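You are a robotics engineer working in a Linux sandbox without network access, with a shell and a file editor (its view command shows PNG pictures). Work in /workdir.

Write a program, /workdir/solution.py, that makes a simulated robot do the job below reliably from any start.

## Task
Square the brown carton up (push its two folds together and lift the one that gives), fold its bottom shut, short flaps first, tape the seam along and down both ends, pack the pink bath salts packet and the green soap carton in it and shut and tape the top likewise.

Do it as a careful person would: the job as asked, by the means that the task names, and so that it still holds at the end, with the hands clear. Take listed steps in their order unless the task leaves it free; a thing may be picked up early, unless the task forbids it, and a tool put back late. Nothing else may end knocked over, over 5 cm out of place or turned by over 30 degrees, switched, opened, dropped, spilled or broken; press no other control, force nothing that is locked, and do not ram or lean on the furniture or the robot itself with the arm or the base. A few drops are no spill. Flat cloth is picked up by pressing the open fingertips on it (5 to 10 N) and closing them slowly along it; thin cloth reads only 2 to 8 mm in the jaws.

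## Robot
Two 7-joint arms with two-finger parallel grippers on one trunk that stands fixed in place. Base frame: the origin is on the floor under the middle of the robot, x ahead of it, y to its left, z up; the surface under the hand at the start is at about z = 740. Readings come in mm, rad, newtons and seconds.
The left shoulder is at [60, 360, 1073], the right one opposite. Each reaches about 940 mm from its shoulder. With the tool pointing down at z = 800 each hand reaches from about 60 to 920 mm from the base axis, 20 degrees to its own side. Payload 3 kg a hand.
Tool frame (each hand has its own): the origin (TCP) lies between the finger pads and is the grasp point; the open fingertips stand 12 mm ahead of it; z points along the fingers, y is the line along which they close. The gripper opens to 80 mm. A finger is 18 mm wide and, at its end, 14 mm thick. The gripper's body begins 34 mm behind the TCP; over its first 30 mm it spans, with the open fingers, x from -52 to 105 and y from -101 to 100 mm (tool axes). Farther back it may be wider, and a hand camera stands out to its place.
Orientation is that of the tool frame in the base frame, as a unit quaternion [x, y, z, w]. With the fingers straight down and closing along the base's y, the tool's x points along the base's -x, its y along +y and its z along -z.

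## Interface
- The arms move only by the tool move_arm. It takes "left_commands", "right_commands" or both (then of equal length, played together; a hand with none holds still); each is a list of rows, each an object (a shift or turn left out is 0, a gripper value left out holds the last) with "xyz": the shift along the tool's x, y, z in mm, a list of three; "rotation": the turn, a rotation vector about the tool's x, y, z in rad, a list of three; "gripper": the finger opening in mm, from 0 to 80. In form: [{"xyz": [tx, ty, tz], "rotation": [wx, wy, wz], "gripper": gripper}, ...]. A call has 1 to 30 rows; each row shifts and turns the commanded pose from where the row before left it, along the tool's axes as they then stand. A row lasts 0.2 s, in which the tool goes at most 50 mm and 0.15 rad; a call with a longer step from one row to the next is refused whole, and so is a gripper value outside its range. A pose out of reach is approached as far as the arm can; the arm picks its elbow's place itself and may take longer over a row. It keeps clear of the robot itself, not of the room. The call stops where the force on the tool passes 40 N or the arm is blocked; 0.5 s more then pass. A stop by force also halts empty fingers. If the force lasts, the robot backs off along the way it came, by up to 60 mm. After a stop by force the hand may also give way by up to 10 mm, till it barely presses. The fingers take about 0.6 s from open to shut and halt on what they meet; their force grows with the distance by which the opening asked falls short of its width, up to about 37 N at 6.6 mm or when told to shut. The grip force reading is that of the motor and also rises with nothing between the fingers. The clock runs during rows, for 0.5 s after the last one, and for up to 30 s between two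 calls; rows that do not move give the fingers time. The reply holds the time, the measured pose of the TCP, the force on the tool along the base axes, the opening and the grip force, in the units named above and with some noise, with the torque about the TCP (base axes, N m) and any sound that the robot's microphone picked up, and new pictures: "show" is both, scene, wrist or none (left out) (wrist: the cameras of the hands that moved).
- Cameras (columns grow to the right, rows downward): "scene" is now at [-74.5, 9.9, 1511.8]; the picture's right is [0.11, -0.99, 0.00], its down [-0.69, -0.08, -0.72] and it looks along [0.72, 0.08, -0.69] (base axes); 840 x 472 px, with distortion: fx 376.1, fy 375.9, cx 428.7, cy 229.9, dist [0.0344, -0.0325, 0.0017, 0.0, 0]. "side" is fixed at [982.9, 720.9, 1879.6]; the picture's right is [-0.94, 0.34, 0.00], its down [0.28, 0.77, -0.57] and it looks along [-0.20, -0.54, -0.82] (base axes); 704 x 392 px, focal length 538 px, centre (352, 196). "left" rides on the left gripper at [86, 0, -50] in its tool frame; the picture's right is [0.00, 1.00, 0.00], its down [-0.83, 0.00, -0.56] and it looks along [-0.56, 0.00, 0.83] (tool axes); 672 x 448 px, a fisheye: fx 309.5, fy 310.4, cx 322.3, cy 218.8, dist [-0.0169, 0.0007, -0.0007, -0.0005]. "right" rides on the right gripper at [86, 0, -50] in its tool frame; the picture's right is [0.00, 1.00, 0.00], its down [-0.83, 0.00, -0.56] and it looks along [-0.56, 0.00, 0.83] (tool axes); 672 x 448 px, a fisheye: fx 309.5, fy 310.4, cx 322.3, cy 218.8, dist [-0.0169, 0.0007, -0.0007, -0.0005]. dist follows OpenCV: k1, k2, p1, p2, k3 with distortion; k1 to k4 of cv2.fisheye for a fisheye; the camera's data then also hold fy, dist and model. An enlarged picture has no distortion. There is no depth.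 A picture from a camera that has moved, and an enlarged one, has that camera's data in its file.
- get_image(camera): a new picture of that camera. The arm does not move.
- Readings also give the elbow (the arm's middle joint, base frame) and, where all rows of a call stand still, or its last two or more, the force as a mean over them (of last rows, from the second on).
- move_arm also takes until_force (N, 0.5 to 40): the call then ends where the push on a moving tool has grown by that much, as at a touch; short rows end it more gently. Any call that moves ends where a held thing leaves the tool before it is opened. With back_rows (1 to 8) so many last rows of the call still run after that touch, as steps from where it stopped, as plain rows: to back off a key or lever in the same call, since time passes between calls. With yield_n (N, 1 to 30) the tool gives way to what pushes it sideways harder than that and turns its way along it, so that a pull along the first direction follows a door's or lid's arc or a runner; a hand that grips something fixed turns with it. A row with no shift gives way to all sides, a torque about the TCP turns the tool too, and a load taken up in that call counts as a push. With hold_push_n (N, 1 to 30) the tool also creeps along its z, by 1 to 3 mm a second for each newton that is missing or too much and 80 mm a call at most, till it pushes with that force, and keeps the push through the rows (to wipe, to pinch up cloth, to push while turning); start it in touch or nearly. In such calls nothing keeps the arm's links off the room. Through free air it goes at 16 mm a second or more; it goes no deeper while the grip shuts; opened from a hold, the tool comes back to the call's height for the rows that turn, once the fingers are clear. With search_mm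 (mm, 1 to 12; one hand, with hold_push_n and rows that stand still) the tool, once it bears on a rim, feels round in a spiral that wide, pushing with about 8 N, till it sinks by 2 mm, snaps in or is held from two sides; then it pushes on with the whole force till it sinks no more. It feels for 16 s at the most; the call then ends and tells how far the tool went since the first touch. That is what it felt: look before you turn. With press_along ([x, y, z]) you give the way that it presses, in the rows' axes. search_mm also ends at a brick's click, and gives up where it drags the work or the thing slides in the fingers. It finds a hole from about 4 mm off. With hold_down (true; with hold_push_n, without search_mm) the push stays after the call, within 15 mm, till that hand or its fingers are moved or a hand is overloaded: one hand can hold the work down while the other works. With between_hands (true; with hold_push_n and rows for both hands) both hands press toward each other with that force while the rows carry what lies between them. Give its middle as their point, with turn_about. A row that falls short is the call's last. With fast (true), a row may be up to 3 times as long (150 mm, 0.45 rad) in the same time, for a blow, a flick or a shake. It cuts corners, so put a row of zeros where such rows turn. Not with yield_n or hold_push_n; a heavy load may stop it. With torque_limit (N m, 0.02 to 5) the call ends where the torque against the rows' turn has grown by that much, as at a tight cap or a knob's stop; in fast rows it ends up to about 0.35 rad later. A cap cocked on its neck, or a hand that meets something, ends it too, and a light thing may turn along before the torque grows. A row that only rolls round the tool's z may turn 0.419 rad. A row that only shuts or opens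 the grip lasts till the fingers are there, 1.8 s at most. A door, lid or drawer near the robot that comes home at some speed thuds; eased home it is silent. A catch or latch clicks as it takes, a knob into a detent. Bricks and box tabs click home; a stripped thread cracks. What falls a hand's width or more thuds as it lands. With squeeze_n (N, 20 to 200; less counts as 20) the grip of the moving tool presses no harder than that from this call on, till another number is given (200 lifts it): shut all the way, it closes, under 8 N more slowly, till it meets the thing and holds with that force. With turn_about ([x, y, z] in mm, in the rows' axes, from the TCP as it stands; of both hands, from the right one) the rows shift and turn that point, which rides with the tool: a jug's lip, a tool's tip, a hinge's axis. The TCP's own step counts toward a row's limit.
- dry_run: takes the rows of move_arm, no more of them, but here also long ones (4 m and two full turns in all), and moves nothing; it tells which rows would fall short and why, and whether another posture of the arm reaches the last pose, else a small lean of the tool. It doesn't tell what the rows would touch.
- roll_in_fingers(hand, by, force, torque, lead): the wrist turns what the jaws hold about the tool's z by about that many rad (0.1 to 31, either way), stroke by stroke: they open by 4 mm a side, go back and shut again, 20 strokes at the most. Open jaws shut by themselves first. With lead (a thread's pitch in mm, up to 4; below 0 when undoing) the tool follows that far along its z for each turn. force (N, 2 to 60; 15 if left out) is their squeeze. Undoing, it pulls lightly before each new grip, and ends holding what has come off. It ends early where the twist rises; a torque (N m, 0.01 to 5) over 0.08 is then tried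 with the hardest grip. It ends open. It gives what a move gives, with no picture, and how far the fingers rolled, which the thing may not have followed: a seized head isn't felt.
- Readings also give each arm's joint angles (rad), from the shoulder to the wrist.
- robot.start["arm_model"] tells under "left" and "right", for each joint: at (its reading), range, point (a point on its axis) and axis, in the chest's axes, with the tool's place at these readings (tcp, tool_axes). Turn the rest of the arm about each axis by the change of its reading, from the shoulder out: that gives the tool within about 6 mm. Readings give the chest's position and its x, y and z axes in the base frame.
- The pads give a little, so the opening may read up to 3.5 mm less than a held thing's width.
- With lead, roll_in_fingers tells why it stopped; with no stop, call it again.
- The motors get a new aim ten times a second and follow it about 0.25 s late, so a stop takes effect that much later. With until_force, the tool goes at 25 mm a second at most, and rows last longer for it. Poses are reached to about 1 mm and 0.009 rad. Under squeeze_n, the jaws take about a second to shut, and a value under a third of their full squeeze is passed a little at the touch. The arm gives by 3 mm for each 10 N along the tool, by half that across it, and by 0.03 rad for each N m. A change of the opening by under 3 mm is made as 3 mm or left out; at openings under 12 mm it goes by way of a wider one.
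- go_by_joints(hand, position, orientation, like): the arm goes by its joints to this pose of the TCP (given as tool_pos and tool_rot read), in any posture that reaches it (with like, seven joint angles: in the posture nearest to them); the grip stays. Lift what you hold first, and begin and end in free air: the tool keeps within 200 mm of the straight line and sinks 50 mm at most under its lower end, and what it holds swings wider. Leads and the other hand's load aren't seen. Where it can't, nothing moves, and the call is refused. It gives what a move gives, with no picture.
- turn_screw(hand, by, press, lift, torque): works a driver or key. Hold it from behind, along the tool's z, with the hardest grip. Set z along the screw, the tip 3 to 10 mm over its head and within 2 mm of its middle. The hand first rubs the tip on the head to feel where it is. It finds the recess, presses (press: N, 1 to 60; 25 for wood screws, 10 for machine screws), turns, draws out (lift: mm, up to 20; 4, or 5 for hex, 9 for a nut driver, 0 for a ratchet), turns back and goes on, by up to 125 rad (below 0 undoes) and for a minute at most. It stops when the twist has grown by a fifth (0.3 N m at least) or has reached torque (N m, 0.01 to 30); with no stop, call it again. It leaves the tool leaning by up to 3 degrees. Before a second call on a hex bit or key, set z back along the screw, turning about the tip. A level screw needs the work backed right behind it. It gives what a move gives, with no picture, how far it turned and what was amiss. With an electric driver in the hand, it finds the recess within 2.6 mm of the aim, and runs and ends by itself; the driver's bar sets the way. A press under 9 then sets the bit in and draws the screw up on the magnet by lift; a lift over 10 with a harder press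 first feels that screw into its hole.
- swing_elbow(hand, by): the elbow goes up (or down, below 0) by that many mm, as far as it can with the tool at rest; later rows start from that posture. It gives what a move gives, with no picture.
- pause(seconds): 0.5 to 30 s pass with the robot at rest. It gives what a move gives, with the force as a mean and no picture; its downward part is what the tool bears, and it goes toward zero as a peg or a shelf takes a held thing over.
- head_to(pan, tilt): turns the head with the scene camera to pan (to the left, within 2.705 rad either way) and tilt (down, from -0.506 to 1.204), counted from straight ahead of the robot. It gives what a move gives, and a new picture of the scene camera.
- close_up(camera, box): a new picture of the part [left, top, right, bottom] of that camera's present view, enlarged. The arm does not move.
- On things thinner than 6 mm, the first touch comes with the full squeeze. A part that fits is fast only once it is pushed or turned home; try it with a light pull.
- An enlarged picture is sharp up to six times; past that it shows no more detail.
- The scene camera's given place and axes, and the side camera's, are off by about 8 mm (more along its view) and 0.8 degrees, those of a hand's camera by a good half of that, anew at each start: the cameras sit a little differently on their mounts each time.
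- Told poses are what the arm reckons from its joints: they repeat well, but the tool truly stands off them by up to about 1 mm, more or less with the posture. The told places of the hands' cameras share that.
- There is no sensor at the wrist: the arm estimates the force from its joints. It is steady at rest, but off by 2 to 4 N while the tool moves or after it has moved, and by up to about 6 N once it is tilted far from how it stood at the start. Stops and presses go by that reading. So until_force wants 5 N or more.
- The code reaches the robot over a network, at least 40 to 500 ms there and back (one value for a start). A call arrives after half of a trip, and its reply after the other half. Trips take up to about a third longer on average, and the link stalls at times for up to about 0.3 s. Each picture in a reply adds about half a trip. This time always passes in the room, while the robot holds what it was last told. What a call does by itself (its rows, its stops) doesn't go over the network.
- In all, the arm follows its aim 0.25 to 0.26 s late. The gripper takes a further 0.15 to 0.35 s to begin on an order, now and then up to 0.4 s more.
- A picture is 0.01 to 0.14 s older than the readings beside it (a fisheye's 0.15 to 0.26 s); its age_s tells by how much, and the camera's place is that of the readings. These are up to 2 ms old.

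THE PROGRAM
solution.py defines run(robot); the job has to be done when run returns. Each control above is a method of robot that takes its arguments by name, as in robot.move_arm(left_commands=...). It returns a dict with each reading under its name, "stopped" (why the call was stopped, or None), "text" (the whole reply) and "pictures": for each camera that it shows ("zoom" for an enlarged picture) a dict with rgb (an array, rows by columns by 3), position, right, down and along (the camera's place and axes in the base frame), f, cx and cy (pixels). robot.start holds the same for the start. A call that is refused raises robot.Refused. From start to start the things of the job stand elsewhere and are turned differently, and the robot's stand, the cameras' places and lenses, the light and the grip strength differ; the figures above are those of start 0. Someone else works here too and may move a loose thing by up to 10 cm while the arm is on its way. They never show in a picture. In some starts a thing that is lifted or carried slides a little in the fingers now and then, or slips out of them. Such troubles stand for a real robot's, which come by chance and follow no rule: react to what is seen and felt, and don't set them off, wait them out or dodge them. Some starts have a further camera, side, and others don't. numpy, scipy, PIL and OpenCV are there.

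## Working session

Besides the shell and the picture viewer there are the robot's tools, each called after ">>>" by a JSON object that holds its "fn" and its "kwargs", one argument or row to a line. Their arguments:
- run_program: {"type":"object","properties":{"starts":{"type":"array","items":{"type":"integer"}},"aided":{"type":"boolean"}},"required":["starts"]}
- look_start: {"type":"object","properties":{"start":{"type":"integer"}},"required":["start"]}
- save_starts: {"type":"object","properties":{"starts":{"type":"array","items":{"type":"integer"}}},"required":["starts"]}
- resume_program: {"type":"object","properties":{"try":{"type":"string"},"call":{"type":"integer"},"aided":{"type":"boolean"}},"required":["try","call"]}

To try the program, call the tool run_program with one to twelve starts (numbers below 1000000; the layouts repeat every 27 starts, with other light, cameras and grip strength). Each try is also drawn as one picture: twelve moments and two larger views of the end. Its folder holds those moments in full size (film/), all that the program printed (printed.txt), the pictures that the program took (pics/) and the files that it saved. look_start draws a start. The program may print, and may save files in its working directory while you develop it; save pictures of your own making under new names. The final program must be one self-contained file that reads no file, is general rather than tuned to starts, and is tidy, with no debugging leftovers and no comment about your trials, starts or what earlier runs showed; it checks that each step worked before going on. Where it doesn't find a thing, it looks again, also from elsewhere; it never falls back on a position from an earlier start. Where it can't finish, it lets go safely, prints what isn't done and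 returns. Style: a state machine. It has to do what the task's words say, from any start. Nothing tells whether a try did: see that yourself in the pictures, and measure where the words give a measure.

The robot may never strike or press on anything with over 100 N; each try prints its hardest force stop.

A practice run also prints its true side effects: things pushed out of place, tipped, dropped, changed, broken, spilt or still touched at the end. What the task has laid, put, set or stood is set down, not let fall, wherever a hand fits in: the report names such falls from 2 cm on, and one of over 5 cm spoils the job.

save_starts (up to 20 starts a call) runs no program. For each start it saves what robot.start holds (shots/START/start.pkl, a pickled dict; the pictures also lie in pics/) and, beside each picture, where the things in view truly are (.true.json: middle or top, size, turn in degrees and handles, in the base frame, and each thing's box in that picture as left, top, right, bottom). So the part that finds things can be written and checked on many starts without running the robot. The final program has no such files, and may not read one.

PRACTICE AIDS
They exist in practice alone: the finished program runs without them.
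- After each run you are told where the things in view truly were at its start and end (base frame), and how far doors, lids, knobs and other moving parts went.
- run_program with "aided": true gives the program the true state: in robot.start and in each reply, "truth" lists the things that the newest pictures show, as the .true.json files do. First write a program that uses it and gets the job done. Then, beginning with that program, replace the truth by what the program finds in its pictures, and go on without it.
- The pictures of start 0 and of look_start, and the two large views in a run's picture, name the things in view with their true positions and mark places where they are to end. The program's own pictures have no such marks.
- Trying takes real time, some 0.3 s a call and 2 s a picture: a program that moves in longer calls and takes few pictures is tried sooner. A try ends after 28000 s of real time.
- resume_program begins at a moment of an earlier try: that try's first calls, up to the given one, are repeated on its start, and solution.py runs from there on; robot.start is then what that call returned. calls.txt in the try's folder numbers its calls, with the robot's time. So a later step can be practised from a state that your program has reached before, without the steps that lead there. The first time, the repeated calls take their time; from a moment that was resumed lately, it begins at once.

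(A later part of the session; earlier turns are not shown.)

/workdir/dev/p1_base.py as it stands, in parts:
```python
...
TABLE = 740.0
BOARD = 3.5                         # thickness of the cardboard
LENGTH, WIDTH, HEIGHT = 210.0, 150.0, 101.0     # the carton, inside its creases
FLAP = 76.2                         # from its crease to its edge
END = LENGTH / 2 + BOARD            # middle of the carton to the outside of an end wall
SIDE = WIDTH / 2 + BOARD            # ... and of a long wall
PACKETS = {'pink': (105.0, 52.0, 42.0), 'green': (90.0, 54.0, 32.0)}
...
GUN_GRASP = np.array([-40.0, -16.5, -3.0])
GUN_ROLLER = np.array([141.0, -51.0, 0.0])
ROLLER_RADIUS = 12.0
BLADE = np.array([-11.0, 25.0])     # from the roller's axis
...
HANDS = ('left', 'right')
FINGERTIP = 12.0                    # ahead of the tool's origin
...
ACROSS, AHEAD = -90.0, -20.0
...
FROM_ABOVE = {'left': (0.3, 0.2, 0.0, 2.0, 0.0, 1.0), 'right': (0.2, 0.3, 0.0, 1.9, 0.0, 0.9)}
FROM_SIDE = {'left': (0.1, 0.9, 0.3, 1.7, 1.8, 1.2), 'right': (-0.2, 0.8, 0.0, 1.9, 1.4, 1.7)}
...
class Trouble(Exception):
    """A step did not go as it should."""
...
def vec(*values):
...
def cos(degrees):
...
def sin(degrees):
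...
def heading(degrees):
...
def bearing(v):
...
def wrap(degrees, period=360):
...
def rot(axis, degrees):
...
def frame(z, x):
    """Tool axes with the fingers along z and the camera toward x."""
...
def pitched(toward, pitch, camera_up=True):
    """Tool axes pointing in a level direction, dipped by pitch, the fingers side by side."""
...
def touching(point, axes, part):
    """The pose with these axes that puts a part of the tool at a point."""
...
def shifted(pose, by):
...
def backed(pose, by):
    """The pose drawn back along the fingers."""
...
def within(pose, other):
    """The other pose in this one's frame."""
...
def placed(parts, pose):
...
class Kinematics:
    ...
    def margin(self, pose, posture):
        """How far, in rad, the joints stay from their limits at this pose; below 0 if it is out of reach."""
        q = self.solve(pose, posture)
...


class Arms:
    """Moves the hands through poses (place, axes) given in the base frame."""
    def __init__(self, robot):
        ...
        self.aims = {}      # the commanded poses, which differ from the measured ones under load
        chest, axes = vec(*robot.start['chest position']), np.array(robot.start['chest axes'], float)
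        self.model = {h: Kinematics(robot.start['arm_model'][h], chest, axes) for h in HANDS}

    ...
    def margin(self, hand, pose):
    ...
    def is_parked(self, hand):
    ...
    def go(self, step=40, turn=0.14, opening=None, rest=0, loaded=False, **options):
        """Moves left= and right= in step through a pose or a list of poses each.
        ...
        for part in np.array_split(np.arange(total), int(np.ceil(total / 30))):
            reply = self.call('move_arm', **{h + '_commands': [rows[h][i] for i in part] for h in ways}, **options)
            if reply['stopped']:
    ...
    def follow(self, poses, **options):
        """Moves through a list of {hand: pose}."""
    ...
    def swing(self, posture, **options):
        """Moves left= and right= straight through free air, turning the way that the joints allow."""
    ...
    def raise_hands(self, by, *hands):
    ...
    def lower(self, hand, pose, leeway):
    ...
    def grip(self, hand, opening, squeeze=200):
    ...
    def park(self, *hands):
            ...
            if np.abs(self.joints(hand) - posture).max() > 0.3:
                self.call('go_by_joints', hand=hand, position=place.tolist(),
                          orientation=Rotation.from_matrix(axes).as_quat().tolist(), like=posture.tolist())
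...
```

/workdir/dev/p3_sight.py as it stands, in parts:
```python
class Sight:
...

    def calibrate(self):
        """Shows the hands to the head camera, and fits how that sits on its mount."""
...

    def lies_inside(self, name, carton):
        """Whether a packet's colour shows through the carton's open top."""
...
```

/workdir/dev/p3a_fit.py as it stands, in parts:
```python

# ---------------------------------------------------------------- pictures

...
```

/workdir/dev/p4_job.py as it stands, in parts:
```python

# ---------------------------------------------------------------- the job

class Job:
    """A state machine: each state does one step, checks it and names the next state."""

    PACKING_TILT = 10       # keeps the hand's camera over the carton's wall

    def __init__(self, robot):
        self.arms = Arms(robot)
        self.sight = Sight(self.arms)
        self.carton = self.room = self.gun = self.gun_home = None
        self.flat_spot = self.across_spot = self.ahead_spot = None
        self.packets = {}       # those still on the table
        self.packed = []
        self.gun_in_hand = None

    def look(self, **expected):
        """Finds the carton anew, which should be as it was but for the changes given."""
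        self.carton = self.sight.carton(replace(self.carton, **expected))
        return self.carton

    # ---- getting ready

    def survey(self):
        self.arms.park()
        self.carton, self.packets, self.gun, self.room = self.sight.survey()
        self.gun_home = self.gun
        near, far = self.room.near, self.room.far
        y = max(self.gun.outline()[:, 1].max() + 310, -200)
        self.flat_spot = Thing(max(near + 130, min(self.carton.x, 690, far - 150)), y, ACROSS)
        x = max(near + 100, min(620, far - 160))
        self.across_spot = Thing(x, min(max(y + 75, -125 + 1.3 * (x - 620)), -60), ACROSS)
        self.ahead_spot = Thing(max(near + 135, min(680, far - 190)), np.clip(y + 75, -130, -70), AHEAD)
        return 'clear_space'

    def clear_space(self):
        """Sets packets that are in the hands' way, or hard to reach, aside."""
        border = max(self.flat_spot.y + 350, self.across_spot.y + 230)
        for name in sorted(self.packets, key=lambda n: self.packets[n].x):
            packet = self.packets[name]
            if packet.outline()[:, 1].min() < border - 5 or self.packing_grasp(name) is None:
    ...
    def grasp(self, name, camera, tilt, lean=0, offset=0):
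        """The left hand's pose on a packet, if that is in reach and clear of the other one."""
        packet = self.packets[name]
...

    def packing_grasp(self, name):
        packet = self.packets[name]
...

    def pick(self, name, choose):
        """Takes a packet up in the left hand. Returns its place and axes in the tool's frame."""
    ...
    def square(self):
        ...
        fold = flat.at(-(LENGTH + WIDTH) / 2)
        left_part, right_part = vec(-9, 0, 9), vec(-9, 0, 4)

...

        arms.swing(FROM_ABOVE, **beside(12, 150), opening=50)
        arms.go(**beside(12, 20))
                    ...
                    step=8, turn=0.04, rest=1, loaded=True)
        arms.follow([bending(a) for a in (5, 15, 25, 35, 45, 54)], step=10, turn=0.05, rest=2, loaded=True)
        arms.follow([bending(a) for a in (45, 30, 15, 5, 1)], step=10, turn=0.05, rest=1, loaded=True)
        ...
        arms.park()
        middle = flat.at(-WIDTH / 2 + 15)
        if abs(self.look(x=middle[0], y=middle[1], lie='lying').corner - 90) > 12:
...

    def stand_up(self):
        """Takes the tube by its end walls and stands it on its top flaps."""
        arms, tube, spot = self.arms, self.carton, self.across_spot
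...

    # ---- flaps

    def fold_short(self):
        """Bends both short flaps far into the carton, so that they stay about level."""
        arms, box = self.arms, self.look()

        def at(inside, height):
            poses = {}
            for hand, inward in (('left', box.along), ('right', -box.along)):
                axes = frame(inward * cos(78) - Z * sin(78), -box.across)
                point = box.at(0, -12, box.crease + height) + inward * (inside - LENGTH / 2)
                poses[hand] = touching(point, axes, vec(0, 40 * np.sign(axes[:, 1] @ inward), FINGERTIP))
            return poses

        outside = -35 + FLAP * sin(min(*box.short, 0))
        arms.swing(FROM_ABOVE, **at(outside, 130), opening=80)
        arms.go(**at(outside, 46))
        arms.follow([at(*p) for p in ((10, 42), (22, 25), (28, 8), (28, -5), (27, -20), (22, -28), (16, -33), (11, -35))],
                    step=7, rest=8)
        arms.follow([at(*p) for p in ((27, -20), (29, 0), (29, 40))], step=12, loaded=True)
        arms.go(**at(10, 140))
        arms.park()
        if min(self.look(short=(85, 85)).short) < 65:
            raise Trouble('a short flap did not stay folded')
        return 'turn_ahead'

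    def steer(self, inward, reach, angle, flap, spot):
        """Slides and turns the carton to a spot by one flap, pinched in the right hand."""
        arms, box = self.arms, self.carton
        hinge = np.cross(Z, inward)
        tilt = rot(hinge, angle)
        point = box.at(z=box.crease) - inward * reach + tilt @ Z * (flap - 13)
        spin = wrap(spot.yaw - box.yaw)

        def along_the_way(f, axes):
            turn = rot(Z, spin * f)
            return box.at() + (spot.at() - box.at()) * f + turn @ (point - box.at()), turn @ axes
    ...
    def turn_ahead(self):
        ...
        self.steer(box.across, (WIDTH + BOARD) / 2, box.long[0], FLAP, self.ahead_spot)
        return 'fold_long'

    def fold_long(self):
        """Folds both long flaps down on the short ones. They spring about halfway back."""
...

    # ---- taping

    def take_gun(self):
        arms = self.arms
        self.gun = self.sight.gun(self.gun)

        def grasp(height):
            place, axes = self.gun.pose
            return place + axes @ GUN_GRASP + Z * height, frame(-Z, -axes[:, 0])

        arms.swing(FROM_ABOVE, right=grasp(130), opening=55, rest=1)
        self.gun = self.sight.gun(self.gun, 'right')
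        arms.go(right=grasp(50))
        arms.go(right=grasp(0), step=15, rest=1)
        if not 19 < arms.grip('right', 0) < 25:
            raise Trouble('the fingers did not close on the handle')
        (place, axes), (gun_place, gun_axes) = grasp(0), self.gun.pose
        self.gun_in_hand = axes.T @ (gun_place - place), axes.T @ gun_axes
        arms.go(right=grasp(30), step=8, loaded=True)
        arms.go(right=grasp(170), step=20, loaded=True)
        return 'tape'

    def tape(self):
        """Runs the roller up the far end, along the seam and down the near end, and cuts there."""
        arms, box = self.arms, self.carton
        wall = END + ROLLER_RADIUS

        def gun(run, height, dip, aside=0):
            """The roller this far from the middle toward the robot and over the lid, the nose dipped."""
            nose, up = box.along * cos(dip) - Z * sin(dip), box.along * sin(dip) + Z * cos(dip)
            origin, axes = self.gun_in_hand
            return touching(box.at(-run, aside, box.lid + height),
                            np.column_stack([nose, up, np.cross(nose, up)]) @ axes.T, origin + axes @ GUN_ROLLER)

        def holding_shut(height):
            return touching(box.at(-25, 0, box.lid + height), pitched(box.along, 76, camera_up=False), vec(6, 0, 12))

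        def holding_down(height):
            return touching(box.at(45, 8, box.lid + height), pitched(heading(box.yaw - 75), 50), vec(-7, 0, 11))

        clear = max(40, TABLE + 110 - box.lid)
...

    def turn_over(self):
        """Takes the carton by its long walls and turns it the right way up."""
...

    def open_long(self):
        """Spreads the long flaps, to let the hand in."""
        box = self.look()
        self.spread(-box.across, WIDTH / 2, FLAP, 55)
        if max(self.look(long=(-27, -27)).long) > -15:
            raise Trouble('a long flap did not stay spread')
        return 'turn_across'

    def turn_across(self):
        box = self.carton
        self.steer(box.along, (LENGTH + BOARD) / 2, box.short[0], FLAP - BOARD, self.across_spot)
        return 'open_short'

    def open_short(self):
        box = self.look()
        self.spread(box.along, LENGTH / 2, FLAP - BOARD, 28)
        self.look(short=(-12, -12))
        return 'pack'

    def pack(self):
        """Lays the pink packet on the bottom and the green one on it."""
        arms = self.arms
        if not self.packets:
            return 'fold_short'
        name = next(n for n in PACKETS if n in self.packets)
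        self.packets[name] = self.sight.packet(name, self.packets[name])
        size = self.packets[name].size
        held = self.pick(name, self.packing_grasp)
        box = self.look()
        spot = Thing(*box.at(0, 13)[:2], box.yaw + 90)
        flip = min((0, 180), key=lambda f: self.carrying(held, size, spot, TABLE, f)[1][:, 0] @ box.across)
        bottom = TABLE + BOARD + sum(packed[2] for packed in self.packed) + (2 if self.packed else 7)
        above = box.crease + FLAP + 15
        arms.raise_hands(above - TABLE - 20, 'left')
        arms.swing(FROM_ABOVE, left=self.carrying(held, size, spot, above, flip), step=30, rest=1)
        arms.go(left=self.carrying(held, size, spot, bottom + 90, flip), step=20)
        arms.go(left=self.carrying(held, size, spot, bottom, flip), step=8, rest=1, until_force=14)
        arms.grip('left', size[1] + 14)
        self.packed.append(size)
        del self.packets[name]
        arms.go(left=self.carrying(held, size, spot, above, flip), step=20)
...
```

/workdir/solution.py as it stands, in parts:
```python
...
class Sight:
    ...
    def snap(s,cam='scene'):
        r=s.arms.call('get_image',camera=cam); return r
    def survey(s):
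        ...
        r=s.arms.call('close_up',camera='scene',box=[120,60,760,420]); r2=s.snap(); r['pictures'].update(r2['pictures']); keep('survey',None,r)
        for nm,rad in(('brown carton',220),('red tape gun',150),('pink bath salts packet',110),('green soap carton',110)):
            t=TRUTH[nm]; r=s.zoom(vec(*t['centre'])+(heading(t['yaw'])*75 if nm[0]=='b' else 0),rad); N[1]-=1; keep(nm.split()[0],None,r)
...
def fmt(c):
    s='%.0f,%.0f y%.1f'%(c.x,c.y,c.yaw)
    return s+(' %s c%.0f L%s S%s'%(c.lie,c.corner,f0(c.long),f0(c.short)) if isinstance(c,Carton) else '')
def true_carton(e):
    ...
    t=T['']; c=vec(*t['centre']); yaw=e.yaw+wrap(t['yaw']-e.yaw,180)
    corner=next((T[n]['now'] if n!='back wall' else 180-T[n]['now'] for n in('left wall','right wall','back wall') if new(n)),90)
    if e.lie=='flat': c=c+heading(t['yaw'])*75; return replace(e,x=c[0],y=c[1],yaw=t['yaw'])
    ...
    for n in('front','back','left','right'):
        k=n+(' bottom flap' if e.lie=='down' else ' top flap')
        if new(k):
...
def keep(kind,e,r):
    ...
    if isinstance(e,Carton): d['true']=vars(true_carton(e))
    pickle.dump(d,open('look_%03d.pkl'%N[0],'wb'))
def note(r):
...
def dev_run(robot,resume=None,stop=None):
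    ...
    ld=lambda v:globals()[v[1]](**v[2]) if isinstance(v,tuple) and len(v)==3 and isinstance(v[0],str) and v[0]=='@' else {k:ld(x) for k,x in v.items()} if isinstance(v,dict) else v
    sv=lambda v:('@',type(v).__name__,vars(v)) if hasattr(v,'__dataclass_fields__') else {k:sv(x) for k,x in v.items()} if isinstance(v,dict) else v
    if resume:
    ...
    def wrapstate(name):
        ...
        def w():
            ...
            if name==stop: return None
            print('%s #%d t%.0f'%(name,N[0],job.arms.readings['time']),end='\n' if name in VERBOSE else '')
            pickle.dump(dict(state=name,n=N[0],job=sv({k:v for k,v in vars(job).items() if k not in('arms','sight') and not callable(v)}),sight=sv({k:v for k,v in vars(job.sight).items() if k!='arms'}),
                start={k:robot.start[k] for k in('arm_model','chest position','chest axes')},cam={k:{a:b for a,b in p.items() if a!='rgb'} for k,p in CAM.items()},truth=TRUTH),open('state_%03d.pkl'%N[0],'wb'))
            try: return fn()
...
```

```bash
cd /workdir/dev; cp p4_job.py /tmp/p4_old.py; python3 - <<'E'
old=open('/tmp/p4_old.py').read()
def part(a,b): return old[old.index(a):old.index(b)]
s='''

# ---------------------------------------------------------------- the job

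class Job:
    """A state machine: each state does one step, checks it and names the next state."""

    PACKING_TILT = 10       # keeps the hand's camera over the carton's wall
    SHORTEST_LEG = 30       # of the tape, down an end

    def __init__(self, robot):
        self.arms = Arms(robot)
        self.sight = Sight(self.arms)
        self.room = self.carton = self.gun = self.gun_home = None
        self.flat_spot = self.across_spot = self.ahead_spot = self.border = None
        self.packets = {}                           # those not yet packed, by name
        self.packed = {}
        self.sealed = set()                         # the lies of the carton in which its upper seam was taped
        self.carried = None                         # name of the packet in the left hand
        self.packet_hold = self.gun_hold = None     # poses of held things in the tool's frame
        self.failed = None                          # the state that last ran into trouble

    def run(self, state='survey'):
        visits = Counter()
        while state and visits[state] < 8:
            visits[state] += 1
            try:
                state = getattr(self, state)()
            except Trouble as trouble:
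                print(f'{state}: {trouble}')
                if state != 'recover':
                    self.failed = state
                state = 'recover'
        if state:
            self.give_up()
        else:
            print('The carton is packed, and taped at the bottom and the top.')

    def look(self, **expected):
        """Finds the carton anew, which should be as it was but for the changes given."""
        self.carton = self.sight.find('carton', replace(self.carton, **expected))
        return self.carton

    def check(self, lies, **expected):
        if self.look(**expected).lie not in lies:
            raise Trouble('the carton does not lie as it should')
        return self.carton

    def find_packet(self, name):
        self.packets[name] = self.sight.find(name, self.packets[name])
        return self.packets[name]

    # ---- getting ready

    def survey(self):
        self.arms.park()
        self.room = self.sight.survey()
        seen, near, far = self.sight.seen, self.room.near, self.room.far
        self.carton, self.gun, self.gun_home = seen['carton'], seen['gun'], seen['gun']
        self.packets = {name: seen[name] for name in PACKETS}
        y = max(np.vstack(self.gun.parts())[:, 1].max() + 310, -200)
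        self.flat_spot = Thing(max(near + 130, min(self.carton.x, 690, far - 150)), y, ACROSS)
        x = max(near + 100, min(620, far - 160))
        self.across_spot = Thing(x, min(max(y + 75, -125 + 1.3 * (x - 620)), -60), ACROSS)
        self.ahead_spot = Thing(max(near + 135, min(680, far - 190)), np.clip(y + 75, -130, -70), AHEAD)
        self.border = max(self.flat_spot.y + 350, self.across_spot.y + 230)     # the hands need the table to its right
        return 'clear_space'

    def clear_space(self):
        """Sets packets that are in the hands' way, or hard to reach, aside."""
        for name in sorted(self.packets, key=lambda n: self.packets[n].x):
            if self.find_packet(name).parts()[0][:, 1].min() < self.border - 5 or not self.packing_grasp(name):
                if grasp := self.any_grasp(name):
                    self.pick(name, grasp)
                    self.put_aside()
                    return 'clear_space'
        return 'place_flat'

    def grasp(self, name, camera, tilt, lean=0, offset=0):
        """The left hand's pose on a packet, its opening and its lean, if that is in reach and clear."""
        packet = self.packets[name]
        opening = min(80, packet.size[1] + 18)
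        axes = frame(-Z, packet.along * camera) @ rot(Y, tilt) @ rot(X, lean)
        lowest = TABLE + 4 + (opening / 2 + 14) * sin(abs(lean)) + 9 * sin(tilt)
        tip = lowest if lean else max(lowest, TABLE + packet.size[2] - 16 - 0.25 * max(0, tilt - 10))
        pose = packet.at(offset, z=tip - axes[2, 2] * FINGERTIP), axes
        fingers = block((-9, 9), np.outer((-1, 1), opening / 2 + vec(0, 14)).ravel(), (0, FINGERTIP))
        body = block((-25, 25), range(-100, 101, 20), (-34, -100))
        points = np.vstack(placed([fingers, body, block((50, 80, 113), (-13, 13), (-47, -85))], pose))
        if any(other.distance(points) < 3 for n, other in (*self.packets.items(), ('carton', self.carton.bulk())) if n != name):
            return None
        outward = heading(bearing(pose[0] - self.arms.model['left'].points[0]))
        if any(self.arms.margin('left', probe) < 0.2 for probe in (shifted(pose, outward * 15), pose, backed(pose, 80))):
            return None
        return pose, opening, lean

'''+part("    def packing_grasp","    def pick")+'''    def pick(self, name, grasp):
        """Takes a packet up in the left hand."""
        arms, packet, (pose, opening, lean) = self.arms, self.packets[name], grasp
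        over = backed(pose, 80)
        arms.swing(FROM_ABOVE, left=((over[0] - X * 30) * (1, 1, 0) + Z * (TABLE + 230), pose[1]), opening=opening)
        arms.go(left=[over, backed(pose, 50)])
        arms.go(left=pose, step=12, until_force=14)
        width = arms.grip('left', 0, squeeze=20)
        if not -8 < width - packet.size[1] < 4 + 35 * sin(abs(lean)):
            raise Trouble(f'the fingers did not close on the {name} packet')
        self.carried, self.packet_hold = name, within(pose, packet.pose)
        arms.go(left=backed(pose, 20), step=10, loaded=True)

    def carrying(self, spot, bottom, flip):
        """The hand's pose that has the carried packet level over a spot, its underside at this height."""
        middle = spot.at(z=bottom + self.packets[self.carried].size[2] / 2)
        return touching(middle, rot(Z, spot.yaw + flip) @ self.packet_hold[1].T, self.packet_hold[0])

    def put_aside(self):
        """Sets the carried packet down on a free place to the left, from which it is easy to take."""
        arms, name, packet = self.arms, self.carried, self.packets[self.carried]
        others = [p for n, p in self.packets.items() if n != name]
        spots = [replace(packet, x=x, y=y, yaw=0) for x in np.arange(self.room.near + 75, 790, 145)
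                 for y in np.arange(self.border + 40, max(self.room.left - 50, self.border + 41), 20)]
        spot = min(spots, key=lambda s: s.apart(packet) + s.y
                   + 100 * sum(max(0, 35 - o.distance(s.parts()[0]), 120 - o.apart(s)) for o in others))
        place, axes = arms.pose('left')
        flip = max((0, 180), key=lambda f: min(0.4, arms.margin('left', self.carrying(spot, TABLE, f)))
                   + 0.01 * self.carrying(spot, TABLE, f)[1][:, 0] @ axes[:, 0])
        arms.go(left=(place + vec(-15, 8, 45), axes), step=20)
        arms.swing(FROM_ABOVE, left=self.carrying(spot, max(TABLE + 60, place[2]), flip), step=30)
        arms.go(left=self.carrying(spot, TABLE + 15, flip), step=25, rest=1)
        arms.lower('left', self.carrying(spot, TABLE + 1, flip), 18)
        arms.grip('left', min(80, packet.size[1] + 18))
        self.packets[name], self.carried = spot, None
        arms.raise_hands(110, 'left')
        arms.park('left')

    def place_flat(self):
        """Slides the flat carton, under the right hand's fingertips, to where both hands have room."""
        arms, spot, flat = self.arms, self.flat_spot, self.check(('flat',))
        if flat.is_at(spot, 15, 6):
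            return 'square'

        def on(sheet, z):
            return sheet.at(35, z=z + FINGERTIP), frame(-Z, -sheet.across)

        arms.swing(FROM_ABOVE, right=on(flat, TABLE + 120), opening=80)
        arms.go(right=on(flat, TABLE + 25))
        arms.go(right=on(flat, TABLE + 7), step=6, rest=1)
        arms.go(right=on(spot, TABLE + 7), step=15, turn=0.07, rest=1, loaded=True)
        arms.raise_hands(120, 'right')
        arms.park('right')
        self.carton = flat.moved(spot)
        return 'place_flat'

    # ---- squaring

    def square(self):
        """Pushes the two folds together and lifts the right one, then bends the tube past square."""
        arms, tube = self.arms, self.carton
        along, across = tube.along, tube.across
        opened = 0 if tube.lie == 'flat' else tube.corner
        fold = tube.at(-(LENGTH + WIDTH * cos(opened)) / 2)
'''+part("        left_part, right_part = ","        arms.swing(FROM_ABOVE, **beside(12, 150)")+'''        if tube.lie == 'flat':
            arms.swing(FROM_ABOVE, **beside(12, 150), opening=50)
            arms.go(**beside(12, 20))
            arms.go(**beside(12), step=8, rest=1)
            arms.go(**beside(-6), step=4, rest=2)
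            for stage in ((2, 4, 8), (2, 5, 8), (8, 4, 8)):
                arms.go(**opening_up(*stage), step=8, turn=0.04, rest=2, loaded=True)
        else:
            arms.swing(FROM_ABOVE, **{h: shifted(p, Z * 170) for h, p in opening_up(opened, 0, -120).items()}, opening=50)
            arms.follow([opening_up(opened, 0, -gap) for gap in (80, 0)], step=15)
        stages = [stage for stage in ((20, 2, 4), (40, 1, 2), (60, 1, 0)) if stage[0] > opened] + [(80, 1, 0)]
        arms.follow([opening_up(*stage) for stage in stages], step=8, turn=0.04, rest=1, loaded=True)
'''+part("        arms.follow([bending(a) for a in (5,","        middle = flat.at(")+'''        middle = fold + along * (LENGTH / 2 + 15)
        if abs(self.check(('lying',), x=middle[0], y=middle[1], lie='lying', corner=90).corner - 90) > 12:
            raise Trouble('the carton did not stay square')
        return 'stand_up'

'''+part("    def stand_up","    # ---- flaps")+'''    # ---- flaps

    def bring(self, spot):
        """Has the standing carton at a spot. Returns it as it is seen there."""
        lie = self.carton.lie
        for _ in range(3):
            if self.check((lie,)).is_at(spot, 35, 10):
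                return self.carton
            self.steer(spot)
        raise Trouble('the carton does not go to its place')

    def steer(self, spot):
        """Slides and turns the carton to a spot by a long flap, pinched in the right hand."""
        arms, box = self.arms, self.carton
        tilt = rot(-box.along, box.long[0])
        point = box.at(0, -(WIDTH + BOARD) / 2, box.crease) + tilt @ Z * (FLAP - 13)

        def along_the_way(share, axes):
            turn = rot(Z, wrap(spot.yaw - box.yaw) * share)
            return box.at() + (spot.at() - box.at()) * share + turn @ (point - box.at()), turn @ axes

        axes = max((tilt @ frame(-Z, box.along * side) for side in (-1, 1)),
                   key=lambda axes: min(arms.margin('right', along_the_way(share, axes)) for share in (0, 0.5, 1)))
        pose = point, axes
        arms.swing(FROM_ABOVE, right=shifted(backed(pose, 50), Z * 60), opening=45)
        arms.go(right=[backed(pose, 50), pose], step=15)
        if not 1 < arms.grip('right', 0, squeeze=20) < 8:
            raise Trouble('the fingers did not close on the flap')
        arms.go(right=[along_the_way(f, axes) for f in np.linspace(0, 1, 9)[1:]], step=12, turn=0.08, rest=1, loaded=True)
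        arms.grip('right', 45)
        pose = backed(arms.pose('right'), 50)
        arms.go(right=[pose, shifted(pose, Z * 60)])
        arms.park('right')
        self.carton = box.moved(spot)

'''+part("    def fold_short","    def steer").replace("self.arms, self.look()","self.arms, self.bring(self.across_spot)").replace("'turn_ahead'","'fold_long'")+part("    def fold_long","    # ---- taping").replace("self.arms, self.look()","self.arms, self.bring(self.ahead_spot)")+'''    # ---- taping

    def take_gun(self):
        """Takes the gun by its handle; the other way round, to lay it right first, if it lies awkwardly."""
        arms = self.arms
        self.gun = self.sight.find('gun', self.gun)
        place, axes = self.gun.pose
        usual, reverse = ((place + axes @ GUN_GRASP, frame(-Z, axes[:, 0] * side)) for side in (-1, 1))
        pose = usual if arms.margin('right', usual) > 0.15 else reverse
        arms.swing(FROM_ABOVE, right=backed(pose, 200), opening=55)
        arms.go(right=backed(pose, 50))
        arms.go(right=pose, step=15, rest=1, until_force=14)
        if not 19 < arms.grip('right', 0) < 25:
            raise Trouble('the fingers did not close on the handle')
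        self.gun_hold = within(pose, self.gun.pose)
        arms.go(right=backed(pose, 30), step=8, loaded=True)
        arms.go(right=backed(pose, 170), step=20, loaded=True)
        return 'tape' if pose is usual and self.carton.lie not in self.sealed else 'return_gun'

    def wielding(self, run, height, dip, aside=0):
        """The hand's pose that has the roller this far from the carton's middle toward the robot
        and over its lid, the gun's nose dipped."""
        box, (origin, axes) = self.carton, self.gun_hold
        nose, up = box.along * cos(dip) - Z * sin(dip), box.along * sin(dip) + Z * cos(dip)
        return touching(box.at(-run, aside, box.lid + height),
                        np.column_stack([nose, up, np.cross(nose, up)]) @ axes.T, origin + axes @ GUN_ROLLER)

    def show_gun(self):
        """Holds the gun up beside the carton, and sees how it sits in the fingers."""
        self.arms.swing(FROM_SIDE, right=self.wielding(-60, 40, 90, -220), step=30, turn=0.11, rest=2)
        self.gun_hold = self.sight.in_hand('right', 'gun', self.gun, self.gun_hold, (5, 4, 4))

    def tape(self):
        """Runs the roller up the far end, along the seam and down the near end, and cuts there."""
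        arms, gun, wall = self.arms, self.wielding, END + ROLLER_RADIUS

        def holding_shut(height):
            box = self.carton
            return touching(box.at(-25, 0, box.lid + height), pitched(box.along, 76, camera_up=False), vec(6, 0, 12))

        def holding_down(height):
            box = self.carton
            return touching(box.at(45, 8, box.lid + height), pitched(heading(box.yaw - 75), 50), vec(-7, 0, 11))

        grasped = self.gun_hold
        self.show_gun()
        slide, tilt = within(grasped, self.gun_hold)
        if np.linalg.norm(slide) > 12 or Rotation.from_matrix(tilt).magnitude() > np.radians(6):
            raise Trouble('the gun has slid in the fingers')
        box = self.check((self.carton.lie,))
        arms.swing(FROM_ABOVE, left=holding_shut(130), opening=56)
        arms.go(left=holding_shut(55))
        arms.go(left=holding_shut(-7), step=8, rest=1)
        arms.go(right=[gun(-wall - 22, 40, 90, -130), gun(-wall - 22, -20, 90), gun(-wall - 18, -62, 90)], step=25, rest=1)
        arms.go(right=gun(-wall + 5, -62, 90), step=5, rest=2)
        arms.go(right=[gun(run, height, 90) for run, height in ((5 - wall, 0), (7 - wall, 7.5), (14 - wall, 10.5), (-90, 9), (-65, 9))],
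                step=5, rest=1, loaded=True)
        arms.go(left=[shifted(holding_shut(65), -box.along * 35), shifted(holding_shut(120), box.across * 200 - box.along * 40)])
        arms.go(right=gun(-20, 9.5, 90), step=10, rest=1, loaded=True)
        hand = arms.pose('right')
        box = self.carton = self.sight.glimpse(
            replace(box, long=(90, 90), short=(90, 90)),
            placed(placed(self.gun.shape, self.gun_hold) + hand_parts(22), hand))
        arms.go(right=[gun(40, 9, 45), gun(85, 7, 5)], step=10, turn=0.1, rest=1, loaded=True)
        arms.swing(FROM_ABOVE, left=holding_down(55), opening=40)
        arms.go(left=holding_down(15))
        arms.go(left=holding_down(-4), step=5, rest=1)
        arms.go(right=[gun(*p) for p in ((102, 7, 5), (112, 5, 5), (wall - 2, -2, 5), (wall - 1.5, -10, 5),
                                         (wall - 2.5, -20, 5), (wall - 4, -40, 8), (wall - 5, -76, 18))],
                step=4, rest=1, loaded=True)
        cutting = END + BLADE @ vec(cos(56), sin(56))
        arms.go(right=[gun(wall + 4, -76, 21), gun(wall + 4, -76, 40), gun(cutting + 4, -76, 56)], step=12, turn=0.1, loaded=True)
        arms.go(right=gun(cutting - 6, -76, 56), step=3, rest=2, loaded=True)
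        arms.go(right=gun(cutting + 35, -68, 56), step=12, loaded=True)
        arms.go(left=[holding_down(40), shifted(holding_down(110), box.across * 100 - box.along * 100)])
        arms.park('left')
        arms.go(right=[gun(cutting + 30, 25, 60, -20), gun(40, 40, 75, -220)], step=30)
        self.show_gun()
        return 'return_gun'

    def return_gun(self):
        arms, (place, axes), (origin, held) = self.arms, self.gun_home.pose, self.gun_hold
        home = touching(place, axes @ held.T, origin)
        arms.swing(FROM_ABOVE, right=shifted(home, Z * 190), step=30, turn=0.11)
        arms.go(right=shifted(home, Z * 25), step=25, rest=1)
        arms.lower('right', home, 20)
        arms.grip('right', 55)
        self.gun_hold, self.gun = None, self.gun_home
        arms.raise_hands(150, 'right')
        arms.park('right')
        return 'check_tape'

    def check_tape(self):
        """Measures the tape, and sees that the gun is back in its place."""
        box = self.check((self.carton.lie,))
        if box.lie not in self.sealed and min(box.long) > 70:
            near, seam, far = self.sight.tape(box)
            print(f'tape: {seam:.0f} mm along the seam, {near:.0f} and {far:.0f} mm down the ends')
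            if seam > LENGTH - 10 and min(near, far) >= self.SHORTEST_LEG:
                self.sealed.add(box.lie)
        self.gun = self.sight.find('gun', self.gun)
        if box.lie not in self.sealed or not self.gun_is_home():
            return 'take_gun'
        return 'turn_over' if box.lie == 'down' else None

    def gun_is_home(self):
        return self.gun_hold is None and self.gun.is_at(self.gun_home, 25, 12) and not self.gun.plate_up

    # ---- packing

'''+part("    def turn_over","    def open_long")+'''    def open_long(self):
        """Spreads the long flaps, to let the hand in."""
        box = self.bring(self.ahead_spot if self.carton.apart(self.ahead_spot) > 90 else replace(self.carton, yaw=AHEAD))
        self.spread(-box.across, WIDTH / 2, FLAP, 55)
        if max(self.look(long=(-27, -27)).long) > -15:
            raise Trouble('a long flap did not stay spread')
        return 'open_short'

    def open_short(self):
        box = self.bring(self.across_spot)
        self.spread(box.along, LENGTH / 2, FLAP - BOARD, 28)
        if max(self.look(short=(-10, -10)).short) > 5:
            raise Trouble('a short flap did not stay spread')
        return 'pack'

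    def pack(self):
        """Lays the pink packet on the bottom and the green one on it."""
        if not self.packets:
            return 'fold_short'
        arms, name = self.arms, next(iter(self.packets))
        self.bring(self.across_spot)
        packet = self.find_packet(name)
        grasp = self.packing_grasp(name)
        if not grasp:
            self.make_room(name)
            return 'pack'
        self.pick(name, grasp)
        hold = self.sight.in_hand('left', name, packet, self.packet_hold, (8, 1.5, 2))
        if np.linalg.norm(hold[0] - self.packet_hold[0]) > 8:
            raise Trouble(f'the {name} packet is not held by its middle')
        box = self.check(('up',))
        spot = Thing(*box.at(0, 13)[:2], box.yaw + 90)
        flip = min((0, 180), key=lambda f: self.carrying(spot, TABLE, f)[1][:, 0] @ box.across)
        bottom = TABLE + BOARD + sum(packed.size[2] for packed in self.packed.values()) + (2 if self.packed else 7)
        above = box.crease + FLAP + 15
        arms.raise_hands(above - TABLE - 20, 'left')
        arms.swing(FROM_ABOVE, left=self.carrying(spot, above, flip), step=30, rest=1)
        arms.go(left=self.carrying(spot, bottom + 100, flip), step=20)
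        arms.lower('left', self.carrying(spot, bottom, flip), 12)
        arms.grip('left', packet.size[1] + 14)
        arms.go(left=self.carrying(spot, above, flip), step=20)
        self.carried = None
        arms.park('left')
        if not self.note_packed(name):
            raise Trouble(f'the {name} packet is not seen in the carton')
        return 'pack'

    def make_room(self, name):
        """Moves a packet that cannot be packed from where it lies, and if need be the carton first."""
        if not self.any_grasp(name):
            self.bring(replace(self.across_spot, y=self.across_spot.y - 100))
        if not (grasp := self.any_grasp(name)):
            raise Trouble(f'there is no way to take the {name} packet')
        self.pick(name, grasp)
        self.put_aside()

    def note_packed(self, name):
        if self.carton.lie == 'up' and self.sight.lies_inside(name, self.carton):
            self.packed[name] = self.packets.pop(name)
        return name in self.packed

    # ---- trouble

    def recover(self):
        """Lets go, and takes the job up again from what is then seen."""
        self.let_go()
        if self.failed == 'survey':
            return 'survey'
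        box = self.look()
        if box.lie == 'flat':
            return 'clear_space'
        if box.lie == 'lying':
            return 'stand_up' if abs(box.corner - 90) <= 12 else 'square'
        if self.failed == 'pack':
            self.note_packed(next(iter(self.packets)))
        return {'stand_up': 'fold_short', 'fold_long': 'fold_short' if max(box.long) < 30 else 'fold_long',
                'take_gun': 'check_tape', 'tape': 'check_tape', 'return_gun': 'check_tape',
                'turn_over': 'turn_over' if box.lie == 'down' else 'open_long'}.get(self.failed, self.failed)

    def let_go(self):
        """Puts down what the hands still hold, and takes them out of the way."""
        arms = self.arms
        if self.carried and arms.grip('left', 0, squeeze=20) < 10:
            self.carried = None
        if self.gun_hold and arms.grip('right', 0) < 10:
            self.gun_hold = None
        if self.carried:
            arms.raise_hands(max(0, TABLE + 220 - arms.pose('left')[0][2]), 'left')
            self.put_aside()
        self.draw_back('left')
        if self.gun_hold:
            self.free_gun()
            self.return_gun()
        self.draw_back('right')

    def draw_back(self, hand):
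        arms = self.arms
        if not arms.is_parked(hand):
            arms.grip(hand, min(80, arms.opening(hand) + 20))
            place, axes = pose = backed(arms.pose(hand), 40)
            arms.go(**{hand: [pose, (vec(*place[:2], max(place[2], 1060)), axes)]}, step=25)
        arms.park(hand)

    def free_gun(self):
        """Takes the gun off the carton's ends, and up."""
        box, pose = self.carton, self.arms.pose('right')
        roller = placed(placed([GUN_ROLLER], self.gun_hold), pose)[0]
        along, across, _ = (roller - box.at()) @ rot(Z, box.yaw)
        if abs(across) < SIDE + 30 and abs(along) > END - 10:
            pose = shifted(pose, box.along * np.sign(along) * 20)
        self.arms.go(right=[pose, shifted(pose, Z * max(0, box.lid + 70 - roller[2]))], step=20)

    def give_up(self):
        try:
            self.let_go()
        except Trouble as trouble:
            print(f'letting go: {trouble}')
        steps = {'squaring the carton': self.carton and self.carton.lie in ('down', 'up'),
                 'shutting and taping the bottom': 'down' in self.sealed,
                 **{f'packing the {name} packet': name in self.packed for name in PACKETS},
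                 'shutting and taping the top': 'up' in self.sealed,
                 'putting the tape gun back': self.gun is None or self.gun_is_home()}
        print('Not done: ' + ', '.join(step for step, done in steps.items() if not done) + '.')
'''
open('p4_job.py','w').write(s)
E
cat > dbg.py <<'E'


# ---- dev hooks
import pickle,base64,time,zlib
np.set_printoptions(precision=1,suppress=True,linewidth=200)
TRUTH={}; N=[0,0]; ARMS=[None]; PICS=[]; LOG=open('log.txt','w'); VERBOSE=set(); STATE=['']; AIDED=[False]
def log(*a): print('  ',*a,file=LOG,flush=True)
def f0(v): return ','.join('%.0f'%x for x in v)
def fmt(c):
    s='%.0f,%.0f y%.1f'%(c.x,c.y,c.yaw)
    return s+(' %s c%.0f L%s S%s'%(c.lie,c.corner,f0(c.long),f0(c.short)) if isinstance(c,Carton) else ' '+f0(c.size) if isinstance(c,Packet) else ' PLATE UP'*c.plate_up)
def true_carton(e):
    T={n[13:]:t for n,t in TRUTH.items() if n.startswith('brown carton')}
    new=lambda n:n in T and T[n]['n']==N[1]
    if not new(''): return None
    t=T['']; c=vec(*t['centre']); yaw=e.yaw+wrap(t['yaw']-e.yaw,180)
    corner=next((T[n]['now'] if n!='back wall' else 180-T[n]['now'] for n in('left wall','right wall','back wall') if new(n)),90)
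    if e.lie=='flat': c=c+heading(t['yaw'])*75; return replace(e,x=c[0],y=c[1],yaw=t['yaw'])
    if e.lie=='lying': c=c+heading(t['yaw'])*75*cos(corner); return replace(e,x=c[0],y=c[1],yaw=yaw,corner=corner)
    o=next((n for n in('back wall','left wall','right wall','inside') if new(n)),None); w=heading(yaw+90)
    if o is None: return None
    w=w*np.sign((vec(*T[o].get('centre',T[o].get('top')))-c)@w)
    ex=heading(t['yaw']); c=c+w*76.75+ex*75*cos(corner); r=replace(e,x=c[0],y=c[1],yaw=yaw,corner=corner)
    L,S=[-99,-99],[-99,-99]
    for n in('front','back','left','right'):
        k=n+(' bottom flap' if e.lie=='down' else ' top flap')
        if new(k):
            d=vec(*T[k]['centre'])-r.at()
            if n in('front','back'): L[int(d@r.across>0)]=T[k]['now']
            else: S[int(d@r.along>0)]=T[k]['now']
    return replace(r,long=tuple(L),short=tuple(S))
def note(r):
    if r.get('pictures') and 'zoom' not in r['pictures'] and r.get('truth'):
        N[1]+=1; AIDED[0]=True
        for t in r['truth']: TRUTH[t['name']]=dict(t,n=N[1])
_call=Arms.call
def call(self,control,**a):
    r=_call(self,control,**a); N[0]+=1; note(r)
    if control=='go_by_joints': log('rejoint',a['hand'])
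    if control=='move_arm':
        F=lambda h:vec(*self.readings[h+'_force']); big=max(np.linalg.norm(F(h)) for h in HANDS)
        if STATE[0] in VERBOSE or big>22 or r['stopped']:
            log('#%d'%N[0],*[f"{h[0].upper()}{f0(self.pose(h)[0])} F{f0(F(h))} o{self.opening(h):.0f}" for h in HANDS if h+'_commands' in a],r['stopped'] or '')
        for l in r['text'].split('\n'):
            if 'out of reach' in l or 'sound' in l.lower() or 'clear of' in l: log('#%d'%N[0],l[:170])
    return r
Arms.call=call
def pack_view(v): return dict(pic=dict(v.picture,rgb=cv2.imencode('.png',np.ascontiguousarray(v.picture['rgb']))[1].tobytes()),error=v.error,clutter=cv2.imencode('.png',(v.clutter*255).astype(np.uint8))[1].tobytes(),white=v.white)
_vi=View.__init__
def vi(s,picture,white,*a):
    _vi(s,picture,white,*a); s.white=white
    if not np.isscalar(white): PICS.append(s)
View.__init__=vi
ld=lambda v:globals()[v[1]](**v[2]) if isinstance(v,tuple) and len(v)==3 and isinstance(v[0],str) and v[0]=='@' else {k:ld(x) for k,x in v.items()} if isinstance(v,dict) else v
sv=lambda v:('@',type(v).__name__,vars(v)) if hasattr(v,'__dataclass_fields__') else {k:sv(x) for k,x in v.items()} if isinstance(v,dict) else v
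def keep(kind,args,res,true=None):
    pickle.dump(dict(kind=kind,args=[sv(a) for a in args],res=sv(res),true=sv(true),views=[pack_view(v) for v in PICS],readings={k:v for k,v in ARMS[0].readings.items() if k not in('pictures','truth','text')}),open('look_%03d.pkl'%N[0],'wb')); PICS.clear()
Q=[]; _fit=fit
def fit(*a,**k):
    r=_fit(*a,**k); Q.append(r[1]); return r
def hook(name):
    fn=getattr(Sight,name)
    def w(s,*a,**k):
        Q.clear(); r=None
        try:
            r=fn(s,*a,**k); return r
        finally:
            true=None; q='q%.2f'%max(Q) if Q else ''
            if r is None and name!='calibrate': log(name,'FAILED',a[:1],q)
            elif name in('find','glimpse'):
                nm=a[0] if name=='find' else 'carton'; d=''
                if AIDED[0] and name=='glimpse' or AIDED[0] and TRUE[0]:
                    s.arms.call('get_image',camera='scene')
                    t=next((t for n,t in TRUTH.items() if n.startswith({'gun':'red'}.get(nm,nm)) and t['n']==N[1]),None)
                    true=true_carton(r) if nm=='carton' else t and replace(r,x=t['centre'][0],y=t['centre'][1],yaw=t['yaw'])
                    if true: d='| d %.1f,%.1f,%.1f'%(r.x-true.x,r.y-true.y,wrap(r.yaw-true.yaw,180))+(' '+fmt(true).split(' ',3)[-1] if nm=='carton' and r.lie!='flat' else '')
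                log('#%d'%N[0],name,nm,fmt(r),q,'views%d'%len(PICS) if len(PICS)>1 else '',d)
            elif name=='in_hand': log('#%d'%N[0],name,a[1],r[0]-a[3][0],np.degrees(Rotation.from_matrix(r[1]@a[3][1].T).as_rotvec()[1]).round(1),q)
            elif name=='calibrate': log(name,s.error,q)
            else: log('#%d'%N[0],name,r)
            keep(name,a,r,true)
    setattr(Sight,name,w)
TRUE=[True]
for n_ in('find','glimpse','in_hand','calibrate','survey','lies_inside','tape'): hook(n_)
def dev_run(robot,resume=None,stop=None):
    if resume:
        d=pickle.loads(zlib.decompress(base64.b64decode(resume))); robot.start.update({k:v for k,v in d['start'].items() if k not in robot.start})
    job=Job(robot); ARMS[0]=job.arms; note(robot.start); state='survey'
    if resume:
        vars(job).update(ld(d['job'])); vars(job.sight).update(ld(d['sight'])); state=d['state']; N[0]=d['n']
        job.arms.call('pause',seconds=0.5); job.sight.pan=None; job.sight.turn_head(Sight.PAN)
    def wrapstate(name):
        fn=getattr(job,name)
        def w():
            if name==stop: return None
            STATE[0]=name; print('%s #%d t%.0f'%(name,N[0],job.arms.readings['time']),file=LOG,flush=True)
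            open('state_%03d.pkl'%N[0],'wb').write(zlib.compress(pickle.dumps(dict(state=name,n=N[0],job=sv({k:v for k,v in vars(job).items() if k not in('arms','sight') and not callable(v)}),sight=sv({k:v for k,v in vars(job.sight).items() if k not in('arms','head')}),
                start={k:robot.start[k] for k in('arm_model','chest position','chest axes')}))))
            try: return fn()
            except Trouble as t:
                import traceback; print('TROUBLE',t,'#%d'%N[0],[f'{f.name}:{f.lineno}' for f in traceback.extract_tb(t.__traceback__)[1:4]],file=LOG,flush=True); raise
        setattr(job,name,w)
    for n in 'survey clear_space place_flat square stand_up fold_short fold_long take_gun tape return_gun turn_over open_long open_short pack check_tape flip_gun recover'.split():
        if hasattr(job,n): wrapstate(n)
    job.run(state); print('END #%d t%.0f'%(N[0],job.arms.readings['time']),file=LOG,flush=True)
E
cat > build.py <<'E'
#!/usr/bin/env python3
# build.py [dev|final] [v=state,state] [r=RUN:CALL] [stop=state] [x=extra.py]
import sys,base64,glob,py_compile
mode=sys.argv[1]; o=dict(a.split('=') for a in sys.argv[2:]); R=lambda f:open('/workdir/dev/'+f).read()
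s=R('p1_base.py')+R('p2_things.py')+R('p3a_fit.py')+R('p3_sight.py')+R('p4_job.py')
if mode=='final': s+='\n\ndef run(robot):\n    Job(robot).run()\n'
else:
    s+=R('dbg.py')+(R(o['x']) if 'x' in o else ''); res=None
    if 'r' in o:
        run,c=o['r'].split(':'); res=base64.b64encode(open(glob.glob(f'/workdir/runs/{run}*/**/state_{int(c):03d}.pkl',recursive=True)[0],'rb').read()).decode()
    s+=f"\nVERBOSE.update({o.get('v','').split(',')!r})\ndef run(robot): dev_run(robot,{res!r},{o.get('stop')!r})\n"
open('/workdir/solution.py','w').write(s); py_compile.compile('/workdir/solution.py',doraise=True)
E
./build.py dev; python3 -m pyflakes ../solution.py 2>/dev/null | head
```

```text
(no output)
```

>>> {"fn": "run_program", "kwargs": {
  "starts": [1],
  "aided": true
}}

```text
start 1: the program ran to its end; ended at 504 s after 253 calls; force stops 0; side effects: none; picture: runs/045_start1/film.png
truly, at the start (base frame, mm): brown carton middle [629.0, -193.0, 742.0], turned -80.0 degrees; pink bath salts packet middle [625.0, 48.0, 761.0], turned 55.0 degrees; brown carton inside top [585.0, -200.0, 818.0], turned -80.0 degrees; green soap carton middle [518.0, 118.0, 756.0], turned 81.0 degrees; brown carton back bottom flap middle [566.0, -356.0, 751.0], turned to 0.0 degrees (shut 90.0, open 0.0); brown carton right bottom flap middle [575.0, -385.0, 744.0], turned to -0.0 degrees (shut 90.0, open 0.0); brown carton back wall middle [654.0, -340.0, 751.0], turned to 178.0 degrees (shut 90.0, open 0.0); red tape gun middle [671.0, -532.0, 769.0], turned 36.0 degrees; brown carton front bottom flap middle [541.0, -208.0, 742.0], turned to 0.0 degrees (shut 90.0, open 0.0); brown carton left bottom flap middle [540.0, -177.0, 748.0], turned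 to 0.0 degrees (shut 90.0, open 0.0); brown carton back top flap middle [742.0, -325.0, 751.0], turned to 0.0 degrees (shut 90.0, open 0.0); brown carton right top flap middle [743.0, -356.0, 744.0], turned to -0.0 degrees (shut 90.0, open 0.0); brown carton left top flap middle [707.0, -149.0, 748.0], turned to 0.0 degrees (shut 90.0, open 0.0); brown carton left wall middle [623.0, -163.0, 748.0], turned to 2.0 degrees (shut 90.0, open 0.0); carton leaflet middle [951.0, -102.0, 873.0], turned -78.0 degrees; brown carton front top flap middle [716.0, -178.0, 742.0], turned to 0.0 degrees (shut 90.0, open 0.0)
truly, at the end (base frame, mm): brown carton middle [665.0, -150.0, 866.0], turned -17.0 degrees; pink bath salts packet middle [641.0, 251.0, 761.0], turned 0.0 degrees; brown carton inside top [688.0, -76.0, 911.0], turned -17.0 degrees; green soap carton middle [495.0, 252.0, 756.0], turned 0.0 degrees; red tape gun middle [671.0, -531.0, 769.0], turned 36.0 degrees
truly, parts that move: brown carton back bottom flap turns from 90 (shut) to 0 (open) degrees: 0 at the start, 0 to 90.4 on the way, 90.3 at the end; brown carton right bottom flap turns from 90 (shut) to 0 (open) degrees: -0 at the start, -0 to 152.5 on the way, 90 at the end; brown carton back wall turns from 90 (shut) to 0 (open) degrees: 178 at the start, 45 to 178 on the way, 91 at the end; brown carton front bottom flap turns from 90 (shut) to 0 (open) degrees: 0 at the start, -0.9 to 90.4 on the way, 90.3 at the end; brown carton left bottom flap turns from 90 (shut) to 0 (open) degrees: 0 at the start, 0 to 158.8 on the way, 90 at the end; brown carton back top flap turns from 90 (shut) to 0 (open) degrees: 0 at the start, -1 to 0.7 on the way, 0.4 at the end; brown carton right top flap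 turns from 90 (shut) to 0 (open) degrees: -0 at the start, -0 to -0 on the way, -0 at the end; brown carton left top flap turns from 90 (shut) to 0 (open) degrees: 0 at the start, 0 to 0 on the way, 0 at the end
tape: 213 mm along the seam, 62 and 4 mm down the ends
check_tape: the right hand cannot reach its aim
check_tape: the right hand cannot reach its aim
check_tape: the right hand cannot reach its aim
check_tape: the right hand cannot reach its aim
check_tape: the right hand cannot reach its aim
check_tape: the right hand cannot reach its aim
check_tape: the right hand cannot reach its aim
Not done: shutting and taping the bottom, packing the pink packet, packing the green packet, shutting and taping the top.
```

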